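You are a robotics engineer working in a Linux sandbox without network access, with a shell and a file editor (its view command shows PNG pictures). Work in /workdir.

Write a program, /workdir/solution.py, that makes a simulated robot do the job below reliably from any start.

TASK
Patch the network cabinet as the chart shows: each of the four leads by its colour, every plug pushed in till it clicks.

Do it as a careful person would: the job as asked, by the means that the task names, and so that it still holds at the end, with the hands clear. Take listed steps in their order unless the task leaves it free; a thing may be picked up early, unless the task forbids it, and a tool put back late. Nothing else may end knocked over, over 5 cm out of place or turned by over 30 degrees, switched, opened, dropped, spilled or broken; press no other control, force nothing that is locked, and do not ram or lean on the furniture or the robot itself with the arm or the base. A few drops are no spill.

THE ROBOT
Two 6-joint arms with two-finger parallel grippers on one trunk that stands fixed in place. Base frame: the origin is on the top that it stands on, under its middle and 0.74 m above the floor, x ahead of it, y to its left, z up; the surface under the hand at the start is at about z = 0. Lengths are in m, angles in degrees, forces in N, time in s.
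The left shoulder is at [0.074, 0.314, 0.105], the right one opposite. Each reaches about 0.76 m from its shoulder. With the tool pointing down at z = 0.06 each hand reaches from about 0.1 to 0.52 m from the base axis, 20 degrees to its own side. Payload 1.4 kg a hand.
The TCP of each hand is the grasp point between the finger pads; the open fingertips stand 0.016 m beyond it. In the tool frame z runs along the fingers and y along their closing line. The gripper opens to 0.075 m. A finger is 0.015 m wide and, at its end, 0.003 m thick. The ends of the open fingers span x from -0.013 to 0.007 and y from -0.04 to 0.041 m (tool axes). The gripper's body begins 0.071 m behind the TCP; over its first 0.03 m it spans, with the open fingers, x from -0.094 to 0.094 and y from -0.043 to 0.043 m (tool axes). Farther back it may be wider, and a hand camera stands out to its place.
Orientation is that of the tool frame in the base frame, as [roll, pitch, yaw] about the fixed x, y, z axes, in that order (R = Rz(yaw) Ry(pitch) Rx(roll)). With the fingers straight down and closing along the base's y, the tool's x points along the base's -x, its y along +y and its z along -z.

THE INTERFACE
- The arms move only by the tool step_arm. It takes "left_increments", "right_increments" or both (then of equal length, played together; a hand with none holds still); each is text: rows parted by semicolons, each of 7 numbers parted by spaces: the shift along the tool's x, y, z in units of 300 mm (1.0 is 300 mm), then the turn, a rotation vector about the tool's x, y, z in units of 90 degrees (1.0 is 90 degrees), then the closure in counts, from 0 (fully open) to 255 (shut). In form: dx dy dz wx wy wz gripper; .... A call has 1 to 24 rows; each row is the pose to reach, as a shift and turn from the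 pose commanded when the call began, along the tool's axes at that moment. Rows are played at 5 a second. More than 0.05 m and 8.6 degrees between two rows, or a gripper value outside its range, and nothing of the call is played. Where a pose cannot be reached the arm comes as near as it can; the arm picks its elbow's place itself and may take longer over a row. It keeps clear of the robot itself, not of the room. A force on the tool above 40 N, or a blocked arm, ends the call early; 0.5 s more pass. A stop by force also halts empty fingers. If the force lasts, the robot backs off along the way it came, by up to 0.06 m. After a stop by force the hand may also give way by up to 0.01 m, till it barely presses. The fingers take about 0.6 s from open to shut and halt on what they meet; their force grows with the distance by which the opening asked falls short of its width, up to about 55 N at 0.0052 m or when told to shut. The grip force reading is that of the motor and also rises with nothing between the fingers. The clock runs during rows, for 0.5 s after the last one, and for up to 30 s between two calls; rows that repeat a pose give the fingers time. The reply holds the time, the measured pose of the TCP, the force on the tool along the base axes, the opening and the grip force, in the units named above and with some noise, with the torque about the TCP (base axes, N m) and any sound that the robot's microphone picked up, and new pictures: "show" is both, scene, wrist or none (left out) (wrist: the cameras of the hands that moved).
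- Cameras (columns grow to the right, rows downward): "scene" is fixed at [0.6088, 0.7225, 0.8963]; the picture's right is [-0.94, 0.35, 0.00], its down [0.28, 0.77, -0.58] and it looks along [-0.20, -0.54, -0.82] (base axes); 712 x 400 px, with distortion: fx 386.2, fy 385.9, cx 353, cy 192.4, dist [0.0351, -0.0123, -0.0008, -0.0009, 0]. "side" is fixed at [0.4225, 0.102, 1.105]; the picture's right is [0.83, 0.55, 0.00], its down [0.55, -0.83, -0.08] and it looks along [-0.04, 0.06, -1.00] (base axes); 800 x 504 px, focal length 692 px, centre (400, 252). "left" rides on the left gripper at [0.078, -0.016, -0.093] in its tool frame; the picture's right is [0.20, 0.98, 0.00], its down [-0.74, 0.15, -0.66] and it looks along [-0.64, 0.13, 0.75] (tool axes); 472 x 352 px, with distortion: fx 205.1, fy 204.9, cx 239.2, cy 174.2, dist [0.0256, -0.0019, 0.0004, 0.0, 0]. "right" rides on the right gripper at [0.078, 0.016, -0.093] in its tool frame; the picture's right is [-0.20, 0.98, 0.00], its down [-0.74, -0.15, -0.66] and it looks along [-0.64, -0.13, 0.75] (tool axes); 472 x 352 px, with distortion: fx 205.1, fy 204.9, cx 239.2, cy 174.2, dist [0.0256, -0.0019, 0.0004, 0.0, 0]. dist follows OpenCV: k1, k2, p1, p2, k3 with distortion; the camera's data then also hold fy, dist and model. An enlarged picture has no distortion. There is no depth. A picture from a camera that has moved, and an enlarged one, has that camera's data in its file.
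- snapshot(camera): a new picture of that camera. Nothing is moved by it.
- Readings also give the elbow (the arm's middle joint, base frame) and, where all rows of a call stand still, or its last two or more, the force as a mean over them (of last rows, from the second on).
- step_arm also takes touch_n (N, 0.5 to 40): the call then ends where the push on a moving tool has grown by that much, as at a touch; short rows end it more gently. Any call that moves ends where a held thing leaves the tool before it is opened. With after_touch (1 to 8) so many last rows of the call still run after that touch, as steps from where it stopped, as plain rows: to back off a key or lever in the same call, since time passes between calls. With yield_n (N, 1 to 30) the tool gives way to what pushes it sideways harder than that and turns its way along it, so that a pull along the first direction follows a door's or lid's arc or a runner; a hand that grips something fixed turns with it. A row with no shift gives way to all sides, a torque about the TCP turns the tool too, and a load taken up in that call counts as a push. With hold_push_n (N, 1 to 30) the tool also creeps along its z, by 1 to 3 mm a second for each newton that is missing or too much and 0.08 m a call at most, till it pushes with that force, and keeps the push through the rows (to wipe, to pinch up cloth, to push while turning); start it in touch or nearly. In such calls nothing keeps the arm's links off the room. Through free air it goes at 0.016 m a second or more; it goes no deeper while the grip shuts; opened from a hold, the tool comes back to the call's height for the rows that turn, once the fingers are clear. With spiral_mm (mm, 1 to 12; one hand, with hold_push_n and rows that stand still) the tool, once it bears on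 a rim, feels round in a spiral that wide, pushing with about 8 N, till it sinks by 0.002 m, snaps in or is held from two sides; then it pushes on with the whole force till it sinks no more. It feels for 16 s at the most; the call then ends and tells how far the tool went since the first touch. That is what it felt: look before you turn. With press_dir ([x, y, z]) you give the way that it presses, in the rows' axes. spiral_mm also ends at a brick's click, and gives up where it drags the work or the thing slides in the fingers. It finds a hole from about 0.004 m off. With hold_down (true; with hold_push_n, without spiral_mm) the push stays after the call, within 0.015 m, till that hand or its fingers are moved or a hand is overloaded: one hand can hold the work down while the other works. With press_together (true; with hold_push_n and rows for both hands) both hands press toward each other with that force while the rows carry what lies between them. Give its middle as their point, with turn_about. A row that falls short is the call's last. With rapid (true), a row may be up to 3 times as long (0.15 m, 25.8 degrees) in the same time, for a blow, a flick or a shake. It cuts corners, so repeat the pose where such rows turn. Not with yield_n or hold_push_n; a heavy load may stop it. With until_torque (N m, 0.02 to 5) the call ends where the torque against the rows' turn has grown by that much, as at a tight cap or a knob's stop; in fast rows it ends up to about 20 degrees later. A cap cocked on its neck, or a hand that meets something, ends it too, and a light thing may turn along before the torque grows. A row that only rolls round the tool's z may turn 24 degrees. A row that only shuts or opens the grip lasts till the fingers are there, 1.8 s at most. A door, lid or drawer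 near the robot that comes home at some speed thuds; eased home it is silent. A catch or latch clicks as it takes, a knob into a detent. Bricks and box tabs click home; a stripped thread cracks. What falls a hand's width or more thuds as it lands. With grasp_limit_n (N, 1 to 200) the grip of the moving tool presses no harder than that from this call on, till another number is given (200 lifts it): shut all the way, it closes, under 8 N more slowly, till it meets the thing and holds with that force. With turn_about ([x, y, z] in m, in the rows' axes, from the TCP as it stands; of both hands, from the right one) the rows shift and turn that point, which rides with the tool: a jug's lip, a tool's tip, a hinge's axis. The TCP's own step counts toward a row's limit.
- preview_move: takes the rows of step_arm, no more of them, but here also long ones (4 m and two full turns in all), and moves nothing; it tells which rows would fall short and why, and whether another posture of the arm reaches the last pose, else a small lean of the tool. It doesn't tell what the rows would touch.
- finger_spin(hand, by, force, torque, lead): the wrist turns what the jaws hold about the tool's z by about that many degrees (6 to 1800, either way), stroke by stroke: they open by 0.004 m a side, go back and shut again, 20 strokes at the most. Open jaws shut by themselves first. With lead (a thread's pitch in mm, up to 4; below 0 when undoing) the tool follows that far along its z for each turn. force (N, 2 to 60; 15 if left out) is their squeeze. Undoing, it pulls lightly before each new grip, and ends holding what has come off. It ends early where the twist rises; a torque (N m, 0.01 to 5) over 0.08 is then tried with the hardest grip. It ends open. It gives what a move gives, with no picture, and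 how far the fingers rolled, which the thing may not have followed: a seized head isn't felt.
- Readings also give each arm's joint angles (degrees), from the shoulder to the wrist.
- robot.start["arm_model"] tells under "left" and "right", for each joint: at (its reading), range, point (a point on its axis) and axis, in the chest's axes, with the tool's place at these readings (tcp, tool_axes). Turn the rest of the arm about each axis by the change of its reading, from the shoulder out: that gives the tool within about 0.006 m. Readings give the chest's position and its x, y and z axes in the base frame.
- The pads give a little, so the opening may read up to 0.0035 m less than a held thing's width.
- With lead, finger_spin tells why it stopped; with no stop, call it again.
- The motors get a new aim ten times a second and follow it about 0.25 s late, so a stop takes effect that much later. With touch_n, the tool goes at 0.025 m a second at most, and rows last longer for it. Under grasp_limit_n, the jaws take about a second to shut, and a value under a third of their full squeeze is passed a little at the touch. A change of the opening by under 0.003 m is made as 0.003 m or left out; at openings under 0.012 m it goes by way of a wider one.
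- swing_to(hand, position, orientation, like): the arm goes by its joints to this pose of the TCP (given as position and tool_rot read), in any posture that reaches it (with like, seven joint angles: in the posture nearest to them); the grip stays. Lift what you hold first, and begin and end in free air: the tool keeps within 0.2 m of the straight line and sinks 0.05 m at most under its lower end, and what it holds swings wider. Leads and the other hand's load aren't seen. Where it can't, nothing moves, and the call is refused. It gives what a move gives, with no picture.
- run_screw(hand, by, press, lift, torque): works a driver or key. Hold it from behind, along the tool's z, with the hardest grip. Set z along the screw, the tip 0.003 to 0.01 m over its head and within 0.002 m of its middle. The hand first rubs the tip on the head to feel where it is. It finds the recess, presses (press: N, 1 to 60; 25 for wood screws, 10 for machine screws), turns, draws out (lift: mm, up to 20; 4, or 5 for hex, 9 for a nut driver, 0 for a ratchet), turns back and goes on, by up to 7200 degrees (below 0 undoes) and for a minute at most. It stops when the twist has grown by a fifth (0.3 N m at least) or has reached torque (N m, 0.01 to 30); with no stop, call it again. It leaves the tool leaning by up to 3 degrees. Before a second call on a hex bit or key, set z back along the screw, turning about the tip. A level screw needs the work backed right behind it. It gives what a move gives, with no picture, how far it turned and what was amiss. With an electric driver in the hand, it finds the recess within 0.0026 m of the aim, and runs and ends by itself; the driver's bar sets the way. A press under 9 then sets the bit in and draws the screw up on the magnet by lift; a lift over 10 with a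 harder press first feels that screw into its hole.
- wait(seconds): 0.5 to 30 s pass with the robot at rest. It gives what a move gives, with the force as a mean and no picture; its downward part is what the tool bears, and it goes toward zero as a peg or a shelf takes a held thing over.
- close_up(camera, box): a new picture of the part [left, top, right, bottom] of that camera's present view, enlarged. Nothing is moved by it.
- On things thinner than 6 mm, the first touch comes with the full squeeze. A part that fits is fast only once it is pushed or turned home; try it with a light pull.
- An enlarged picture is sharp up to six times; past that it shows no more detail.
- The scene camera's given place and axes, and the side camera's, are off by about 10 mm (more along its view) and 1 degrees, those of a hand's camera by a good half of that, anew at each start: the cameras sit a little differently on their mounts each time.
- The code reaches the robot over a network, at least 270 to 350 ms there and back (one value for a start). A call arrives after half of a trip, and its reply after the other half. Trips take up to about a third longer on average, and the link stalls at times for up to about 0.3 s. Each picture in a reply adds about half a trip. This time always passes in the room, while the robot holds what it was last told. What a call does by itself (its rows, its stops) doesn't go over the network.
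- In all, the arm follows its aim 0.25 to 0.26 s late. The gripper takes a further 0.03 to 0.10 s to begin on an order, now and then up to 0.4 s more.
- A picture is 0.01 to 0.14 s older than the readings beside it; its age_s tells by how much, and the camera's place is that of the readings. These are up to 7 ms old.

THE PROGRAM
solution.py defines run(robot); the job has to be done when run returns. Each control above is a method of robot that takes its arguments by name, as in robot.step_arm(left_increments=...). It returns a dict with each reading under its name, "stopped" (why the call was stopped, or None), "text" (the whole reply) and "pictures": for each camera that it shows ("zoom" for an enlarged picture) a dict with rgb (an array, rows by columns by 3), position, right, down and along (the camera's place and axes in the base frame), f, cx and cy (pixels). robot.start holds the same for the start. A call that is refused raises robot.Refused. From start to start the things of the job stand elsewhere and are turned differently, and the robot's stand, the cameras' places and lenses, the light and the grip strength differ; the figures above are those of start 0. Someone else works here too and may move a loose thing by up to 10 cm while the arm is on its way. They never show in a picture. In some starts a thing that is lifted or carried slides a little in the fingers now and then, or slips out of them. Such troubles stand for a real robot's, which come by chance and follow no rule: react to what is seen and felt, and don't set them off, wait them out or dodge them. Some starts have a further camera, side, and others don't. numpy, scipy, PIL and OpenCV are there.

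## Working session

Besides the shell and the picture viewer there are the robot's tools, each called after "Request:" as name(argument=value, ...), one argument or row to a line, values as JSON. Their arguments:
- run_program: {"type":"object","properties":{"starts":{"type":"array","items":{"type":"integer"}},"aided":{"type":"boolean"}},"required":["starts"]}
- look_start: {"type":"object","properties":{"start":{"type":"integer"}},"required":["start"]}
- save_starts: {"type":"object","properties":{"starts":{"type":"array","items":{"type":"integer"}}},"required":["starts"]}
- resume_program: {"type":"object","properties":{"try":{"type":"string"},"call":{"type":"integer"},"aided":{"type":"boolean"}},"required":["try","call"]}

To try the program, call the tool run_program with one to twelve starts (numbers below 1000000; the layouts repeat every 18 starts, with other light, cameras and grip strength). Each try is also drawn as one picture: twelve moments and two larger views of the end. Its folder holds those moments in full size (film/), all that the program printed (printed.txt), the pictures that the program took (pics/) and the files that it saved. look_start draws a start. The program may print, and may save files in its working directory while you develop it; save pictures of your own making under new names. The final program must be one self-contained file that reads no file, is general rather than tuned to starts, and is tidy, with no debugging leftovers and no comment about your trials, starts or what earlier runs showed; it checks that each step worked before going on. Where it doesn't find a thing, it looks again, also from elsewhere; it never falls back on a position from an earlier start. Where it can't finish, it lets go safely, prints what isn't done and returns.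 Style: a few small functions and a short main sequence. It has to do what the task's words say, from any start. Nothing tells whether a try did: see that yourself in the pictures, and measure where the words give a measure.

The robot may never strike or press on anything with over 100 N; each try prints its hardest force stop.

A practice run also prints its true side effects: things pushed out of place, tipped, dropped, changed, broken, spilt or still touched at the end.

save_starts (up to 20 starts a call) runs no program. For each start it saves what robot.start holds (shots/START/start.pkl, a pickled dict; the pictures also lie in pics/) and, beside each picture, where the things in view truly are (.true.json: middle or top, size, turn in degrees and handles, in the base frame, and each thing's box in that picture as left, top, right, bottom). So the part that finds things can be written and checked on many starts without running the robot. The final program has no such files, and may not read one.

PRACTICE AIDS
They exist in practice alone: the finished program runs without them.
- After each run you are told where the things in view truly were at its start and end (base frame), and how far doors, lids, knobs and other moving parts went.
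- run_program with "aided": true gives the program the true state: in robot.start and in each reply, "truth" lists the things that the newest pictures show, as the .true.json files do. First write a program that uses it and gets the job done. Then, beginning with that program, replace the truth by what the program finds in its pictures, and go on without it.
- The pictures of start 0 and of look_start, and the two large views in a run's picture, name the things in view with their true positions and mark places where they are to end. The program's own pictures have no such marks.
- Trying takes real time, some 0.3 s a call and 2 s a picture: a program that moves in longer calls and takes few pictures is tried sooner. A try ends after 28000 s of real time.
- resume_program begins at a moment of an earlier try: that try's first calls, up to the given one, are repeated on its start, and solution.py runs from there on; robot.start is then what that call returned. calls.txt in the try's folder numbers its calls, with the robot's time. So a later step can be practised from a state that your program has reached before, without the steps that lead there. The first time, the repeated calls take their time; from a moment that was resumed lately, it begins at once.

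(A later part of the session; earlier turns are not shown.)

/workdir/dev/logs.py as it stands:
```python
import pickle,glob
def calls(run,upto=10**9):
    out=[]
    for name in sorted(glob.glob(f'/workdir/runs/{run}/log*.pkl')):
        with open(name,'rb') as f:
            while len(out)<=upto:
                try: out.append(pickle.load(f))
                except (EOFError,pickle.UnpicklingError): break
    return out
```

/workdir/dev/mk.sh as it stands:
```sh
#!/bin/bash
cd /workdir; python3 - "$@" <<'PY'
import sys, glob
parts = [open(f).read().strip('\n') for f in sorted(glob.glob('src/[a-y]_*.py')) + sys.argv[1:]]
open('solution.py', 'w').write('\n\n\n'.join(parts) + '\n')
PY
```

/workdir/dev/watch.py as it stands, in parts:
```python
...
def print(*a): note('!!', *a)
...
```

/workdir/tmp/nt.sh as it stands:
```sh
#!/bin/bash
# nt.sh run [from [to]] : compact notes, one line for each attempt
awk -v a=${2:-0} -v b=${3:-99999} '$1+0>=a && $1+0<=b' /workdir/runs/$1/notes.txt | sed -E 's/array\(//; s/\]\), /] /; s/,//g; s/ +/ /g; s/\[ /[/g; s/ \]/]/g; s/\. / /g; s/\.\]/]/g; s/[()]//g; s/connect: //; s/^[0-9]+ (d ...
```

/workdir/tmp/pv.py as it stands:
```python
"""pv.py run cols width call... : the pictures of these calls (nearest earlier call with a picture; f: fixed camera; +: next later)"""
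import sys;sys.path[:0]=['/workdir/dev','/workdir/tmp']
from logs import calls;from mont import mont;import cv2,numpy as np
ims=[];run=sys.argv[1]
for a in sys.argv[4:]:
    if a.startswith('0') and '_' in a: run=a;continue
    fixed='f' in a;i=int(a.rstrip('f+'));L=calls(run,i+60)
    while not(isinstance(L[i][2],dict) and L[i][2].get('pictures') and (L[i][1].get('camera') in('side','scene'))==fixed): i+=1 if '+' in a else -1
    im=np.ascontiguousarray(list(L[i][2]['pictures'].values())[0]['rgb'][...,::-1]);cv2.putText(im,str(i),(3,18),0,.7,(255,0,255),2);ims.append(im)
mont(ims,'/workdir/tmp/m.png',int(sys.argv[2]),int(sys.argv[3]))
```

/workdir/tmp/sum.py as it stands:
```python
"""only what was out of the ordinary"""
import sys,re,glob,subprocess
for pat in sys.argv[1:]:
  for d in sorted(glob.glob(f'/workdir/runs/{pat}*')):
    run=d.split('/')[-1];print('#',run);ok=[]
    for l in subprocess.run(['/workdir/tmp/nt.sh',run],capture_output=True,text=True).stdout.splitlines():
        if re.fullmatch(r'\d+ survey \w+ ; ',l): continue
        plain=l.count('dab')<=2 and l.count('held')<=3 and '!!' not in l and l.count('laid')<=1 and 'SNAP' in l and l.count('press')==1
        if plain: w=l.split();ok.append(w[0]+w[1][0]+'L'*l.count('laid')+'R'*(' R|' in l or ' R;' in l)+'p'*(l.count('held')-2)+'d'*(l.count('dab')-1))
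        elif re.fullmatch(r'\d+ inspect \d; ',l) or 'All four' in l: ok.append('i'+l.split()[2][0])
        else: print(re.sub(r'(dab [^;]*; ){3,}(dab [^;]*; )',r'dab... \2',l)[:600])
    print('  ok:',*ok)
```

Request:
run_program(
  starts=[180,181,182,183,185,187,188,189,191,193,194,197],
  aided=true,
)

```text
start 180: the program ran to its end; ended at 1176 s after 1009 calls; force stops 2, the hardest at 44 N; side effects: none; picture: runs/071_start180/film.png
truly, at the start (base frame, m): yellow lead middle [0.531, 0.318, 0.003]; yellow plug middle [0.501, 0.425, 0.006], turned -153.0 degrees; yellow plug middle [0.462, 0.405, 0.006], turned -153.0 degrees; green lead middle [0.632, 0.413, 0.003]; green plug middle [0.574, 0.507, 0.006], turned -137.0 degrees; green plug middle [0.542, 0.476, 0.006], turned -137.0 degrees; red lead middle [0.192, 0.008, 0.003]; red plug middle [0.133, 0.101, 0.006], turned -136.0 degrees; red plug middle [0.101, 0.07, 0.006], turned -136.0 degrees; black lead middle [0.257, -0.179, 0.003]; black plug middle [0.167, -0.119, 0.006], turned -112.0 degrees; black plug middle [0.15, -0.16, 0.006], turned -112.0 degrees; patch chart middle [0.591, -0.086, 0.133], turned -137.0 degrees; network cabinet middle [0.381, 0.13, 0.021], turned -139.0 degrees
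truly, at the end (base frame, m): yellow lead middle [0.516, 0.209, 0.079]; yellow plug middle [0.424, 0.22, 0.055], turned -139.0 degrees; yellow plug middle [0.495, 0.169, 0.055], turned -138.0 degrees; green lead middle [0.404, 0.138, 0.081]; green plug middle [0.382, 0.184, 0.055], turned 41.0 degrees; green plug middle [0.426, 0.109, 0.055], turned -138.0 degrees; red lead middle [0.351, 0.086, 0.15]; red plug middle [0.392, 0.08, 0.055], turned -139.0 degrees; red plug middle [0.34, 0.147, 0.055], turned -139.0 degrees; black lead middle [0.314, 0.05, 0.153]; black plug middle [0.335, 0.031, 0.057], turned -138.0 degrees; black plug middle [0.291, 0.105, 0.057], turned -49.0 degrees; network cabinet middle [0.382, 0.13, 0.021], turned -139.0 degrees; patch chart middle [0.591, -0.086, 0.133], turned -137.0 degrees

start 181: the program ran to its end; ended at 1154 s after 1009 calls; force stops 0; side effects: none; picture: runs/071_start181/film.png
truly, at the start (base frame, m): yellow lead middle [0.273, -0.112, 0.003]; yellow plug middle [0.164, -0.132, 0.006], turned -68.0 degrees; yellow plug middle [0.18, -0.173, 0.006], turned -68.0 degrees; green lead middle [0.22, 0.038, 0.003]; green plug middle [0.116, 0.001, 0.006], turned -59.0 degrees; green plug middle [0.139, -0.037, 0.006], turned -59.0 degrees; red lead middle [0.327, -0.628, 0.003]; red plug middle [0.219, -0.605, 0.006], turned -91.0 degrees; red plug middle [0.219, -0.649, 0.006], turned -91.0 degrees; black lead middle [0.162, -0.645, 0.003]; black plug middle [0.077, -0.579, 0.006], turned -83.0 degrees; black plug middle [0.082, -0.623, 0.006], turned -83.0 degrees; patch chart middle [0.499, -0.332, 0.133], turned -98.0 degrees; network cabinet middle [0.241, -0.385, 0.021], turned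 -99.0 degrees
truly, at the end (base frame, m): yellow lead middle [0.273, -0.273, 0.157]; yellow plug middle [0.216, -0.289, 0.056], turned -99.0 degrees; yellow plug middle [0.303, -0.282, 0.056], turned -99.0 degrees; green lead middle [0.293, -0.32, 0.078]; green plug middle [0.207, -0.343, 0.056], turned -98.0 degrees; green plug middle [0.288, -0.373, 0.055], turned -98.0 degrees; red lead middle [0.275, -0.448, 0.113]; red plug middle [0.281, -0.417, 0.055], turned -99.0 degrees; red plug middle [0.198, -0.398, 0.055], turned -99.0 degrees; black lead middle [0.225, -0.533, 0.073]; black plug middle [0.269, -0.491, 0.057], turned -99.0 degrees; black plug middle [0.187, -0.463, 0.056], turned -100.0 degrees; network cabinet middle [0.24, -0.385, 0.021], turned -99.0 degrees; patch chart middle [0.504, -0.334, 0.133], turned -99.0 degrees

start 182: the program ran to its end; ended at 980 s after 880 calls; force stops 0; side effects: none; picture: runs/071_start182/film.png
truly, at the start (base frame, m): yellow lead middle [0.659, 0.252, 0.003]; yellow plug middle [0.589, 0.337, 0.006], turned -129.0 degrees; yellow plug middle [0.561, 0.303, 0.006], turned -129.0 degrees; green lead middle [0.554, 0.399, 0.003]; green plug middle [0.48, 0.479, 0.006], turned -130.0 degrees; green plug middle [0.452, 0.445, 0.006], turned -130.0 degrees; red lead middle [0.291, -0.029, 0.003]; red plug middle [0.206, 0.041, 0.006], turned -118.0 degrees; red plug middle [0.185, 0.002, 0.006], turned -118.0 degrees; black lead middle [0.188, -0.117, 0.003]; black plug middle [0.123, -0.03, 0.006], turned -132.0 degrees; black plug middle [0.094, -0.063, 0.006], turned -132.0 degrees; network cabinet middle [0.403, 0.156, 0.021], turned -119.0 degrees; patch chart middle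 [0.648, -0.027, 0.133], turned -145.0 degrees
truly, at the end (base frame, m): yellow lead middle [0.468, 0.243, 0.158]; yellow plug middle [0.412, 0.254, 0.055], turned -119.0 degrees; yellow plug middle [0.496, 0.232, 0.055], turned -119.0 degrees; green lead middle [0.403, 0.155, 0.145]; green plug middle [0.385, 0.206, 0.055], turned 63.0 degrees; green plug middle [0.453, 0.152, 0.055], turned -120.0 degrees; red lead middle [0.395, 0.107, 0.152]; red plug middle [0.431, 0.112, 0.055], turned -119.0 degrees; red plug middle [0.359, 0.157, 0.055], turned -119.0 degrees; black lead middle [0.37, 0.059, 0.154]; black plug middle [0.395, 0.047, 0.056], turned -118.0 degrees; black plug middle [0.329, 0.1, 0.057], turned -29.0 degrees; network cabinet middle [0.404, 0.156, 0.021], turned -119.0 degrees

start 183: the program ran to its end; ended at 969 s after 847 calls; force stops 0; side effects: none; picture: runs/071_start183/film.png
truly, at the start (base frame, m): yellow lead middle [0.514, 0.333, 0.014]; yellow plug middle [0.475, 0.434, 0.006], turned -149.0 degrees; yellow plug middle [0.437, 0.412, 0.006], turned -149.0 degrees; green lead middle [0.59, 0.28, 0.003]; green plug middle [0.573, 0.389, 0.006], turned -160.0 degrees; green plug middle [0.532, 0.374, 0.006], turned -160.0 degrees; red lead middle [0.245, -0.013, 0.003]; red plug middle [0.165, 0.062, 0.006], turned -122.0 degrees; red plug middle [0.142, 0.025, 0.006], turned -122.0 degrees; black lead middle [0.234, -0.196, 0.003]; black plug middle [0.207, -0.091, 0.006], turned -154.0 degrees; black plug middle [0.167, -0.11, 0.006], turned -154.0 degrees; network cabinet middle [0.4, 0.191, 0.021], turned -135.0 degrees; patch chart middle [0.699, 0.007, 0.133], turned -141.0 degrees
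truly, at the end (base frame, m): yellow lead middle [0.52, 0.301, 0.105]; yellow plug middle [0.436, 0.283, 0.055], turned -136.0 degrees; yellow plug middle [0.511, 0.239, 0.055], turned -133.0 degrees; green lead middle [0.473, 0.217, 0.075]; green plug middle [0.446, 0.173, 0.055], turned -133.0 degrees; green plug middle [0.397, 0.244, 0.055], turned 45.0 degrees; red lead middle [0.411, 0.187, 0.147]; red plug middle [0.414, 0.141, 0.055], turned -133.0 degrees; red plug middle [0.358, 0.205, 0.055], turned 45.0 degrees; black lead middle [0.34, 0.108, 0.153]; black plug middle [0.362, 0.089, 0.057], turned -134.0 degrees; black plug middle [0.312, 0.158, 0.056], turned -44.0 degrees; network cabinet middle [0.4, 0.191, 0.021], turned -135.0 degrees

start 185: the program ran to its end; ended at 2831 s after 2399 calls; force stops 6, the hardest at 43 N; side effects: none; picture: runs/071_start185/film.png
truly, at the start (base frame, m): yellow lead middle [0.208, -0.05, 0.003]; yellow plug middle [0.129, -0.127, 0.006], turned -34.0 degrees; yellow plug middle [0.165, -0.152, 0.006], turned -34.0 degrees; green lead middle [0.163, 0.137, 0.003]; green plug middle [0.126, 0.033, 0.006], turned -8.0 degrees; green plug middle [0.17, 0.026, 0.006], turned -8.0 degrees; red lead middle [0.68, -0.257, 0.003]; red plug middle [0.589, -0.312, 0.006], turned -54.0 degrees; red plug middle [0.615, -0.348, 0.006], turned -54.0 degrees; black lead middle [0.532, -0.394, 0.003]; black plug middle [0.425, -0.424, 0.006], turned -45.0 degrees; black plug middle [0.456, -0.455, 0.006], turned -45.0 degrees; network cabinet middle [0.44, -0.16, 0.021], turned -61.0 degrees; patch chart middle [0.684, -0.021, 0.133], turned -46.0 degrees
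truly, at the end (base frame, m): yellow lead middle [0.401, -0.101, 0.153]; yellow plug middle [0.359, -0.113, 0.055], turned 113.0 degrees; yellow plug middle [0.431, -0.062, 0.056], turned -71.0 degrees; green lead middle [0.441, -0.136, 0.128]; green plug middle [0.379, -0.165, 0.055], turned -70.0 degrees; green plug middle [0.463, -0.149, 0.055], turned -69.0 degrees; red lead middle [0.492, -0.23, 0.074]; red plug middle [0.479, -0.191, 0.055], turned -69.0 degrees; red plug middle [0.398, -0.216, 0.055], turned -70.0 degrees; black lead middle [0.486, -0.28, 0.064]; black plug middle [0.506, -0.261, 0.057], turned -67.0 degrees; black plug middle [0.473, -0.27, 0.026], turned 13.0 degrees; network cabinet middle [0.428, -0.183, 0.021], turned -69.0 degrees

start 187: the program ran to its end; ended at 1670 s after 1472 calls; force stops 0; side effects: none; picture: runs/071_start187/film.png
truly, at the start (base frame, m): yellow lead middle [0.259, 0.102, 0.003]; yellow plug middle [0.179, 0.027, 0.006], turned -35.0 degrees; yellow plug middle [0.215, 0.001, 0.006], turned -35.0 degrees; green lead middle [0.152, 0.183, 0.003]; green plug middle [0.055, 0.13, 0.006], turned -50.0 degrees; green plug middle [0.084, 0.097, 0.006], turned -50.0 degrees; red lead middle [0.387, -0.294, 0.003]; red plug middle [0.297, -0.294, 0.006], turned -20.0 degrees; red plug middle [0.338, -0.309, 0.006], turned -20.0 degrees; black lead middle [0.742, -0.297, 0.003]; black plug middle [0.634, -0.286, 0.006], turned -84.0 degrees; black plug middle [0.638, -0.329, 0.006], turned -84.0 degrees; network cabinet middle [0.374, -0.114, 0.021], turned -47.0 degrees; patch chart middle [0.587, 0.089, 0.133], turned -37.0 degrees
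truly, at the end (base frame, m): yellow lead middle [0.313, -0.061, 0.151]; yellow plug middle [0.284, -0.077, 0.055], turned 134.0 degrees; yellow plug middle [0.331, -0.002, 0.055], turned -48.0 degrees; green lead middle [0.334, -0.045, 0.077]; green plug middle [0.322, -0.116, 0.055], turned -46.0 degrees; green plug middle [0.394, -0.068, 0.055], turned -45.0 degrees; red lead middle [0.391, -0.18, 0.061]; red plug middle [0.426, -0.102, 0.055], turned -48.0 degrees; red plug middle [0.359, -0.156, 0.055], turned -46.0 degrees; black lead middle [0.479, -0.221, 0.072]; black plug middle [0.477, -0.156, 0.057], turned -47.0 degrees; black plug middle [0.406, -0.203, 0.059], turned -47.0 degrees; network cabinet middle [0.375, -0.114, 0.021], turned -47.0 degrees

start 188: the program ran to its end; ended at 964 s after 858 calls; force stops 1, the hardest at 40 N; side effects: none; picture: runs/071_start188/film.png
truly, at the start (base frame, m): yellow lead middle [0.602, 0.276, 0.003]; yellow plug middle [0.563, 0.38, 0.006], turned -148.0 degrees; yellow plug middle [0.526, 0.356, 0.006], turned -148.0 degrees; green lead middle [0.635, 0.496, 0.003]; green plug middle [0.544, 0.558, 0.006], turned -113.0 degrees; green plug middle [0.527, 0.517, 0.006], turned -113.0 degrees; red lead middle [0.26, 0.013, 0.003]; red plug middle [0.191, 0.099, 0.006], turned -130.0 degrees; red plug middle [0.163, 0.065, 0.006], turned -130.0 degrees; black lead middle [0.14, 0.0, 0.003]; black plug middle [0.094, 0.098, 0.006], turned -143.0 degrees; black plug middle [0.059, 0.072, 0.006], turned -143.0 degrees; network cabinet middle [0.401, 0.185, 0.021], turned -129.0 degrees; patch chart middle [0.67, 0.078, 0.133], turned -141.0 degrees
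truly, at the end (base frame, m): yellow lead middle [0.485, 0.266, 0.156]; yellow plug middle [0.428, 0.28, 0.055], turned -129.0 degrees; yellow plug middle [0.507, 0.243, 0.055], turned -129.0 degrees; green lead middle [0.445, 0.211, 0.121]; green plug middle [0.393, 0.237, 0.055], turned -130.0 degrees; green plug middle [0.449, 0.171, 0.055], turned -129.0 degrees; red lead middle [0.395, 0.117, 0.117]; red plug middle [0.42, 0.137, 0.055], turned -130.0 degrees; red plug middle [0.358, 0.195, 0.055], turned -129.0 degrees; black lead middle [0.345, 0.097, 0.153]; black plug middle [0.372, 0.079, 0.057], turned -129.0 degrees; black plug middle [0.316, 0.145, 0.056], turned -39.0 degrees; network cabinet middle [0.401, 0.185, 0.021], turned -129.0 degrees

start 189: the program ran to its end; ended at 1060 s after 966 calls; force stops 0; side effects: none; picture: runs/071_start189/film.png
truly, at the start (base frame, m): yellow lead middle [0.235, -0.052, 0.003]; yellow plug middle [0.15, -0.113, 0.006], turned -54.0 degrees; yellow plug middle [0.176, -0.148, 0.006], turned -54.0 degrees; green lead middle [0.253, 0.15, 0.003]; green plug middle [0.153, 0.103, 0.006], turned -53.0 degrees; green plug middle [0.179, 0.067, 0.006], turned -54.0 degrees; red lead middle [0.44, -0.3, 0.003]; red plug middle [0.338, -0.342, 0.006], turned -57.0 degrees; red plug middle [0.362, -0.378, 0.006], turned -57.0 degrees; black lead middle [0.57, -0.347, 0.003]; black plug middle [0.477, -0.402, 0.006], turned -48.0 degrees; black plug middle [0.506, -0.435, 0.006], turned -48.0 degrees; network cabinet middle [0.425, -0.099, 0.021], turned -70.0 degrees; patch chart middle [0.616, 0.088, 0.133], turned -43.0 degrees
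truly, at the end (base frame, m): yellow lead middle [0.386, 0.029, 0.147]; yellow plug middle [0.357, -0.028, 0.055], turned -70.0 degrees; yellow plug middle [0.429, 0.021, 0.055], turned -69.0 degrees; green lead middle [0.444, -0.015, 0.099]; green plug middle [0.376, -0.08, 0.055], turned -70.0 degrees; green plug middle [0.461, -0.065, 0.055], turned -69.0 degrees; red lead middle [0.482, -0.123, 0.069]; red plug middle [0.395, -0.132, 0.055], turned 111.0 degrees; red plug middle [0.476, -0.108, 0.055], turned -70.0 degrees; black lead middle [0.475, -0.19, 0.153]; black plug middle [0.502, -0.177, 0.056], turned -69.0 degrees; black plug middle [0.418, -0.193, 0.056], turned 20.0 degrees; network cabinet middle [0.425, -0.099, 0.021], turned -70.0 degrees; patch chart middle [0.616, 0.088, 0.133], turned -43.0 degrees

start 191: the program ran to its end; ended at 988 s after 890 calls; force stops 0; side effects: none; picture: runs/071_start191/film.png
truly, at the start (base frame, m): yellow lead middle [0.304, 0.115, 0.003]; yellow plug middle [0.203, 0.071, 0.006], turned -55.0 degrees; yellow plug middle [0.228, 0.035, 0.006], turned -55.0 degrees; green lead middle [0.095, 0.014, 0.003]; green plug middle [0.055, -0.089, 0.006], turned -10.0 degrees; green plug middle [0.098, -0.097, 0.006], turned -10.0 degrees; red lead middle [0.546, -0.332, 0.003]; red plug middle [0.464, -0.406, 0.006], turned -36.0 degrees; red plug middle [0.5, -0.432, 0.006], turned -36.0 degrees; black lead middle [0.561, -0.443, 0.003]; black plug middle [0.466, -0.495, 0.006], turned -50.0 degrees; black plug middle [0.494, -0.529, 0.006], turned -50.0 degrees; network cabinet middle [0.329, -0.189, 0.021], turned -54.0 degrees; patch chart middle [0.596, 0.0, 0.133], turned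 -50.0 degrees
truly, at the end (base frame, m): yellow lead middle [0.312, -0.112, 0.143]; yellow plug middle [0.244, -0.139, 0.056], turned -54.0 degrees; yellow plug middle [0.3, -0.071, 0.055], turned -55.0 degrees; green lead middle [0.292, -0.129, 0.141]; green plug middle [0.276, -0.184, 0.055], turned -55.0 degrees; green plug middle [0.354, -0.146, 0.055], turned -53.0 degrees; red lead middle [0.398, -0.2, 0.122]; red plug middle [0.38, -0.183, 0.055], turned -54.0 degrees; red plug middle [0.309, -0.228, 0.055], turned -56.0 degrees; black lead middle [0.4, -0.252, 0.153]; black plug middle [0.424, -0.243, 0.057], turned -54.0 degrees; black plug middle [0.347, -0.28, 0.057], turned 35.0 degrees; network cabinet middle [0.329, -0.188, 0.021], turned -54.0 degrees; patch chart middle [0.596, 0.0, 0.133], turned -50.0 degrees

start 193: the program ran to its end; ended at 1753 s after 1739 calls; force stops 0; side effects: none; picture: runs/071_start193/film.png
truly, at the start (base frame, m): yellow lead middle [0.411, 0.289, 0.005]; yellow plug middle [0.32, 0.359, 0.006], turned -116.0 degrees; yellow plug middle [0.307, 0.312, 0.006], turned -121.0 degrees; green lead middle [0.404, 0.336, 0.003]; green plug middle [0.403, 0.444, 0.006], turned -164.0 degrees; green plug middle [0.36, 0.438, 0.006], turned -170.0 degrees; red lead middle [0.123, -0.012, 0.003]; red plug middle [0.085, 0.091, 0.006], turned -148.0 degrees; red plug middle [0.048, 0.068, 0.006], turned -148.0 degrees; black lead middle [0.194, -0.198, 0.003]; black plug middle [0.122, -0.117, 0.006], turned -127.0 degrees; black plug middle [0.096, -0.152, 0.006], turned -127.0 degrees; network cabinet middle [0.308, 0.108, 0.021], turned -135.0 degrees; patch chart middle [0.577,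 0.011, 0.133], turned -136.0 degrees
truly, at the end (base frame, m): yellow lead middle [0.401, 0.241, 0.014]; yellow plug middle [0.323, 0.316, 0.007], turned -96.0 degrees; yellow plug middle [0.315, 0.305, 0.007], turned -126.0 degrees; green lead middle [0.386, 0.117, 0.087]; green plug middle [0.305, 0.162, 0.055], turned -134.0 degrees; green plug middle [0.354, 0.091, 0.055], turned -133.0 degrees; red lead middle [0.285, 0.068, 0.155]; red plug middle [0.322, 0.059, 0.055], turned -135.0 degrees; red plug middle [0.265, 0.122, 0.055], turned -135.0 degrees; black lead middle [0.251, 0.026, 0.154]; black plug middle [0.269, 0.006, 0.057], turned -135.0 degrees; black plug middle [0.22, 0.076, 0.057], turned -45.0 degrees; network cabinet middle [0.308, 0.108, 0.021], turned -135.0 degrees; patch chart middle [0.577, 0.011, 0.133], turned -136.0 degrees

start 194: the program ran to its end; ended at 924 s after 793 calls; force stops 0; side effects: none; picture: runs/071_start194/film.png
truly, at the start (base frame, m): yellow lead middle [0.233, 0.081, 0.003]; yellow plug middle [0.127, 0.048, 0.006], turned -61.0 degrees; yellow plug middle [0.149, 0.01, 0.006], turned -61.0 degrees; green lead middle [0.216, 0.271, 0.003]; green plug middle [0.132, 0.199, 0.006], turned -38.0 degrees; green plug middle [0.167, 0.172, 0.006], turned -38.0 degrees; red lead middle [0.524, -0.25, 0.003]; red plug middle [0.47, -0.345, 0.006], turned -18.0 degrees; red plug middle [0.512, -0.359, 0.006], turned -18.0 degrees; black lead middle [0.521, -0.344, 0.006]; black plug middle [0.426, -0.399, 0.006], turned -37.0 degrees; black plug middle [0.461, -0.426, 0.006], turned -37.0 degrees; network cabinet middle [0.349, -0.112, 0.021], turned -71.0 degrees; patch chart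 middle [0.642, 0.043, 0.133], turned -53.0 degrees
truly, at the end (base frame, m): yellow lead middle [0.327, -0.001, 0.156]; yellow plug middle [0.282, -0.04, 0.055], turned -71.0 degrees; yellow plug middle [0.355, 0.008, 0.055], turned -71.0 degrees; green lead middle [0.373, -0.036, 0.125]; green plug middle [0.3, -0.091, 0.056], turned -71.0 degrees; green plug middle [0.386, -0.079, 0.055], turned -70.0 degrees; red lead middle [0.325, -0.112, 0.133]; red plug middle [0.318, -0.144, 0.055], turned -73.0 degrees; red plug middle [0.4, -0.122, 0.055], turned -70.0 degrees; black lead middle [0.385, -0.183, 0.15]; black plug middle [0.425, -0.192, 0.057], turned -70.0 degrees; black plug middle [0.341, -0.205, 0.057], turned 19.0 degrees; network cabinet middle [0.35, -0.112, 0.021], turned -71.0 degrees

start 197: the program ran to its end; ended at 913 s after 883 calls; force stops 0; side effects: none; picture: runs/071_start197/film.png
truly, at the start (base frame, m): yellow lead middle [0.26, -0.042, 0.003]; yellow plug middle [0.157, -0.001, 0.006], turned -100.0 degrees; yellow plug middle [0.149, -0.044, 0.006], turned -100.0 degrees; green lead middle [0.238, 0.151, 0.003]; green plug middle [0.135, 0.112, 0.006], turned -58.0 degrees; green plug middle [0.158, 0.075, 0.006], turned -58.0 degrees; red lead middle [0.268, -0.538, 0.008]; red plug middle [0.171, -0.49, 0.006], turned -105.0 degrees; red plug middle [0.159, -0.532, 0.006], turned -105.0 degrees; black lead middle [0.356, -0.538, 0.003]; black plug middle [0.251, -0.565, 0.006], turned -64.0 degrees; black plug middle [0.27, -0.605, 0.006], turned -64.0 degrees; network cabinet middle [0.255, -0.273, 0.021], turned -87.0 degrees; patch chart middle [0.55, -0.153, 0.133], turned -86.0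 degrees
truly, at the end (base frame, m): yellow lead middle [0.269, -0.114, 0.113]; yellow plug middle [0.21, -0.184, 0.055], turned -87.0 degrees; yellow plug middle [0.294, -0.158, 0.055], turned -86.0 degrees; green lead middle [0.303, -0.206, 0.115]; green plug middle [0.213, -0.239, 0.055], turned -86.0 degrees; green plug middle [0.299, -0.25, 0.055], turned -86.0 degrees; red lead middle [0.244, -0.276, 0.142]; red plug middle [0.302, -0.296, 0.055], turned -85.0 degrees; red plug middle [0.217, -0.294, 0.055], turned 93.0 degrees; black lead middle [0.278, -0.365, 0.153]; black plug middle [0.306, -0.37, 0.057], turned -86.0 degrees; black plug middle [0.222, -0.36, 0.057], turned 33.0 degrees; network cabinet middle [0.255, -0.273, 0.021], turned -87.0 degrees; patch chart middle [0.55, -0.153, 0.133], turned -86.0 degrees
```

```bash
cd /workdir; dev/mk.sh; python3 tmp/sum.py 071 | cut -c1-420 | awk '/^# /{n=0} {n++; if (n<11 || /ok:/) print}'
```

```text
# 071_start180
49 green BEDROOM; 65 grasp [-350 -155 5] az 2 cost 17 0 0 -17 -6 28; 81 held 96|-0+90; 82 pivot -90 0 50 8; 91 held 37|8+29; mouth [-0.3 0.3 -1] lean 38; dab [-1.1 0.8 -5.9]; press [-18 2 -20] ; 183 held 39|54+4; 184 pivot -90 0 50 8; 193 held 34|8+33; 193 !! the plug has slid too far between the fingers; 207 laid [-220 -210 0]; 
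  ok: i0 212gRd 292g 365r 442rL 659y 744yR 831b 909bd i8
# 071_start181
126 green 1; 139 grasp [-184 46 15] az -41; 178 !! the plug is not flat between the fingers; 193 laid [-220 90 0]; 
667 yellow UPLINK; 688 grasp [-209 -11 5] az -19; 703 held 79 R|-0+90; 704 pivot -80 -14 50 8; 706 !! the arm was stopped on its way; 
723 yellow UPLINK; 736 grasp [-209 -8 5] az -18; 752 held 91 R|0+90; 754 pivot -80 -14 43 8; 763 held 28 R|8+21; mouth [-2.5 -0.3 -1.4] lean 28; dab [0.6 0.2 -11.4]; press [1 0 -11] SNAP; 798 !! the way is blocked; 
  ok: 55g i1 200g 288r 370rL 589y i5 i6 809b 918b i8
# 071_start182
288 red WALL PAD; 296 !! HOOKED [1.9 0 1.7] [-57.6 -40.6 106.1]; 324 grasp [197 -117 5] az 0; 338 held 91|-0+90; 339 pivot 90 0 50 -4; 347 held 20|-4+25; mouth [-0 0.4 -1.2] lean 20; dab [0.3 -0.4 -7.8]; press [0 -1 -11] SNAP; 
  ok: 53g 124gLR 377rL 500y 588yRd 678b 765b i8
# 071_start183
437 yellow LINE IN; 460 grasp [-166 -120 12] az -11 cost 10 0 6 0 -6 21; 488 !! the plug is not flat between the fingers; 503 laid [-200 -150 0]; 
  ok: 49g 129gR 220r 302rLR i4 511y 593yR 671b 755b i8
# 071_start185
295 red 2; 316 grasp [251 68 5] az 8 cost 31 0 14 17 -6 28; 334 held 109|13+90; 335 pivot 90 0 50 8; 346 held 97|8+85; 347 pivot 90 0 50 8; 355 held 31|8+33; mouth [0.1 -0.6 -0.2] lean 31; dab [-2 -0 -2.5]; press [-7 -1 -12] ; 428 held 42|43+1; 429 pivot 90 0 50 8; 437 held 44|8+34; 438 pivot 90 0 50 8; 445 held 43|8+34; 446 pivot 90 0 50 8; 453 held 43|8+34; 453 !! the plug has slid too far between the fingers; 467 
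817 black POWER; 838 grasp [175 5 14] az 24 cost 18 0 14 0 -6 21; 853 held 100|14+77; 854 pivot 70 0 50 8; 866 held 37|8+31; mouth [4.6 -0.6 1.9] lean 38; dab [-0.5 0.4 -1]; press [-65 8 -21] ; 977 !! the plug does not sit well in the fingers; 992 laid [200 -120 0]; 
1000 black POWER; 1013 grasp [195 -108 5] az 26; 1028 held 94|-0+88; 1029 pivot 70 0 50 8; 1043 held 30|8+23; mouth [-0.4 -0.3 0.3] lean 30; dab [-0.3 0 -1.5]; press [-33 -4 -17] ; 1134 held -15|50+54; mouth [-4.7 0.6 -12.7] lean -16; dab... dab [-4.5 -1.2 -1.3]; 1231 held -10|-15+114; mouth [-4.7 1.8 -10.4] lean -9; dab [0.4 2.2 -9.8]; press [0 5 -11] ; 1323 held -7|-5+103; 1323 !! the plug does not click in; 1329 !
1345 black POWER; 1361 !! the plug is gone or cannot be reached; 
1378 black POWER; 1397 grasp [69 -148 5] az -71 cost 11 28 0 0 -6 28; 1414 !! the arm was stopped on its way; 1428 laid [120 -150 0]; 
1441 inspect 7 MOVED [2.1 -5 0]; 
1441 black POWER; 1454 grasp [83 -132 9] az -79; 1468 held 105|-0+103; 1469 pivot 70 0 50 8; 1476 !! the plug is not flat between the fingers; 
1487 inspect 7 MOVED [2.1 -5 0]; 
1487 black POWER; 1602 !! the arm was stopped on its way; 1607 !! lay_down: the arm was stopped on its way; 
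  ok: 57g 130g 203r i3 480r 548y 637yRd 723bd i7 i7 i7
# 071_start187
129 green 1; 148 grasp [-256 25 7] az -64 cost 39 0 0 0 8 28; 176 laid [-220 30 0]; 189 grasp [-205 24 12] az -42 cost 11 28 0 0 -6 28; 206 held 80|0+81; 207 pivot -90 0 50 8; 217 held 19|8+8; 217 !! the plug has slid too far between the fingers; 232 laid [-200 -30 0]; 
419 red 2; 440 grasp [123 -128 7] az 94 cost 5 -14 0 0 -6 28; 453 !! the plug is not flat between the fingers; 471 laid [60 -150 0]; 
892 black POWER; 913 grasp [229 28 5] az 36 cost 8 0 0 8 -6 28; 930 held 94|0+90; 931 pivot 70 0 50 8; 943 held 18|8+10; 943 !! the plug has slid too far between the fingers; 958 laid [200 -120 0]; 
966 black POWER; 993 grasp [177 -102 4] az -54; 1011 held 79|0+81; 1012 pivot 70 0 50 8; 1023 held 31|8+30; mouth [-5 0.1 -3.1] lean 32; dab [-1.3 0.5 -1.7]; press [-8 -1 -13] ; 1112 held 30|45+4; 1113 pivot 70 0 50 8; 1124 held 30|8+32; mouth [-5 0.6 -3.3] lean 30; dab [-2.1 0.2 -4.2]; press [-7 -1 -9] ; 1204 held 42|45+2; 1205 pivot 70 0 50 8; 1216 held 34|8+33; 1216 !! the plug has slid too far between the fingers
1237 black POWER; 1265 grasp [171 -74 9] az 35 cost 39 180 0 0 8 28; 1291 laid [220 -90 0]; 1304 grasp [203 -82 4] az 60; 1318 !! the fingers have missed the plug; 
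  ok: 57g i1 237g 319rd i3 484r 548yd 643yRd 728bLd i7 i7 i7 1335b i8
# 071_start188
576 yellow UPLINK; 586 !! HOOKED [5.2 -1 1.6] [-111 21.9 99.6]; 610 grasp [-251 20 6] az -36 cost 8 0 0 -8 -6 28; 627 held 90 R|0+90; 628 pivot -80 0 50 8; 636 held 21 R|8+14; mouth [-0.3 -0.1 -0.8] lean 21; dab [-0.6 0.6 -8.3]; press [1 1 -12] SNAP; 
  ok: 49g 122gL 242r 323rL 496y 667b 757bd i8
# 071_start189
131 green 1; 144 grasp [-188 -23 7] az -26; 161 held 82|0+80; 162 pivot -90 0 50 8; 171 held 26|8+17; mouth [-3.3 1.6 -3.2] lean 27; dab... dab [-5.7 0.2 0.2]; 242 held 26|26+0; mouth [-3.4 0.1 -3.3] lean 26; dab [0.3 0.6 -12.4]; press [0 1 -12] SNAP; 
514 yellow LINE IN; 557 grasp [-40 -250 5] az 16; 571 held 92|-0+90; 572 pivot -90 0 50 8; 581 held 26|8+22; mouth [1 -2.1 -0.6] lean 26; dab... dab [-1.1 1.2 -5.7]; press [-2 3 -13] SNAP; 
  ok: 57g 271r 352rL 642yRd 771bd 865bd i8
# 071_start191
325 red WALL PAD; 350 grasp [257 -15 5] az 18; 367 held 91|-0+90; 368 pivot 70 0 50 -14; 377 held 13|-14+27; mouth [0 -1.1 0.4] lean 13; dab... dab [0.5 2 -7.9]; press [0 2 -12] SNAP; 
429 red 2; 450 grasp [202 47 11] az 51; 464 !! the plug is not flat between the fingers; 479 laid [220 0 0]; 
  ok: 57g 133gL i3 487r 552y 630y 707b 789b i8
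# 071_start193
487 yellow LINE IN; 522 grasp [-163 -131 6] az -1 cost 51 0 0 0 20 20; 531 !! the fingers do not get down to the plug; 
548 yellow LINE IN; 566 grasp [-148 -132 8] az 5 cost 4 0 0 0 -6 21; 577 !! the fingers do not get down to the plug; 
594 yellow LINE IN; 616 grasp [-148 -132 8] az 5 cost 51 0 0 0 20 20; 627 !! the fingers do not get down to the plug; 
644 yellow LINE IN; 660 !! the plug is gone or cannot be reached; 
675 yellow LINE IN; 693 !! the plug is gone or cannot be reached; 
708 yellow LINE IN; 725 !! the plug is gone or cannot be reached; 
742 yellow UPLINK; 860 !! the plug is gone or cannot be reached; 
875 yellow UPLINK; 891 !! the plug is gone or cannot be reached; 
906 yellow UPLINK; 1118 !! the fingers have missed the plug; 
  ok: 53g 124g 192r 277rL i4 i4 i4 i4 i4 i4 i4 i4 i4 i4 i4 i4 1408b 1490b i6 i6 i6 i6
# 071_start194
639 black POWER; 660 grasp [227 62 9] az 54; 688 !! the plug does not sit well in the fingers; 703 laid [240 -0 0]; 
  ok: 57g 131gd 207r 301rRd 384y 469yRd 555b i7 710b i8
# 071_start197
  ok: 55g 125gL 243r 341rLR 499y 575yR 654b 755b i8
```

```bash
cd /workdir; python3 tmp/pv.py 071_start193 4 400 497 521 565 615 659 692 859 1105; cat > tmp/pl.py <<'E'
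import re,glob,collections,numpy as np
S=collections.defaultdict(list)
for f in sorted(glob.glob('/workdir/runs/0[67][0-9]_*/notes.txt')):
    if f.split('/')[3][:3] not in('061','062','063','064','068','071')+tuple(__import__('sys').argv[1:]): continue
    col=None
    for l in open(f):
        m=re.match(r'(\d+) (green|red|yellow|black) (.*)',l)
        if m: col=m[2];name=m[3]
        m=re.match(r'(\d+) +held \[(.*?)\] (\S+) (R?)',l)
        if m: held=np.array(m[2].split(),float);R=m[4]
        m=re.match(r'(\d+) +mouth .* lean (\S+)',l)
        if m: lean=int(m[2])
        m=re.match(r'(\d+) +dab \[(.*)\]',l)
        if m: n0=int(m[1]);dab=np.array(m[2].split(),float)
        m=re.match(r'(\d+) +press \[(.*)\] ?(SNAP)?',l)
        if m:
            n=int(m[1])-n0;S[col=='black',max(lean//4*4,12)].append((bool(m[3]),n))
            if not m[3]: print(f.split('/')[3],n0,col,name,'lean',lean,held,R,dab,m[2])
for k in sorted(S): a=np.array(S[k]);print(k,len(a),'fail',(a[:,0]==0).sum(),'long',((a[:,1]>15)&(a[:,0]==1)).sum())
E
python3 tmp/pl.py
```

```text
061_start55 936 black POWER lean 41 [-3.   1.2 11. ]  [-0.5  0.7 -1.1] -10.  -1. -14.
061_start55 1023 black POWER lean -19 [-1.6  0.   5.4]  [-0.1  1.2 -6.7]  13.   7. -17.
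061_start55 1232 black POWER lean 33 [-4.6  0.7  7.9]  [-3.1  1.2 -3. ] -12.   2. -15.
061_start55 1556 black POWER lean 30 [-2.1  0.8 11.4]  [-2.1  0.2 -3. ] -12.   0. -20.
061_start55 1724 black POWER lean 39 [-9.5 -1.1  1.9]  [-0.5  1.2 -0.7]  1.  0. -3.
061_start55 1873 black POWER lean 39 [-9.6 -1.1  1.9]  [ 1.3  0.3 -3.2]  3.  1. -3.
063_start91 590 yellow LINE IN lean 12 [-6.   0.1 14.4]  [ 4.3 -0.5 -1.3] -6. -0. -7.
064_start115 724 black POWER lean 25 [-2.4 -0.5 22.5]  [-0.2  0.4 -1.4] -13.  -5. -19.
064_start115 1008 black POWER lean 31 [-7.8 -1.   2.9]  [ 5.4  0.6 -1.5]  2. -6.  1.
064_start125 199 green 1 lean 14 [-8.9  0.1  1.6]  [-0.4  0.3 -2. ]   1.  -0. -11.
064_start125 304 green 1 lean 15 [-8.8 -0.  -3.2]  [ 0.2  0.5 -6.5]  1.  1. -7.
064_start125 389 green 1 lean 16 [-9.  0. -3.]  [ 0.1  0.4 -6.2]  1. -0. -6.
068_start161 590 red 2 lean 4 [-7.3  0.6  7.8]  [ 0.3 -0.  -3.7]   0.   1. -12.
068_start164 1678 yellow UPLINK lean 19 [-8.  -1.9  5.1] R [ 8.3 -0.4 -4.7] -45. -14. -24.
071_start180 116 green BEDROOM lean 38 [-5.3 -0.5 18.8]  [-1.1  0.8 -5.9] -18.   2. -20.
071_start185 376 red 2 lean 31 [-10.7   1.    7.1]  [-2.  -0.  -2.5]  -7.  -1. -12.
071_start185 887 black POWER lean 38 [-2.4  1.1 11.2]  [-0.5  0.4 -1. ] -65.   8. -21.
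071_start185 1063 black POWER lean 30 [-3.6 -0.1 13.8]  [-0.3  0.  -1.5] -33.  -4. -17.
071_start185 1262 black POWER lean -9 [-5.4  0.3 11.2]  [ 0.4  2.2 -9.8]   0.   5. -11.
071_start185 1709 black POWER lean 35 [-3.3  0.7 10.4]  [-3.8 -0.2 -1.6] -65.  17. -15.
071_start187 1044 black POWER lean 32 [-3.5 -0.5 14.9]  [-1.3  0.5 -1.7]  -8.  -1. -13.
071_start187 1147 black POWER lean 30 [-5.8 -0.5  7.2]  [-2.1  0.2 -4.2] -7. -1. -9.
(False, 12) 137 fail 4 long 8
(False, 16) 71 fail 2 long 0
(False, 20) 71 fail 0 long 1
(False, 24) 91 fail 0 long 1
(False, 28) 40 fail 1 long 2
(False, 32) 4 fail 0 long 1
(False, 36) 2 fail 1 long 0
(True, 12) 22 fail 2 long 0
(True, 16) 10 fail 0 long 1
(True, 20) 39 fail 0 long 7
(True, 24) 17 fail 1 long 1
(True, 28) 23 fail 4 long 7
(True, 32) 17 fail 3 long 3
(True, 36) 19 fail 3 long 0
(True, 40) 1 fail 1 long 0
```

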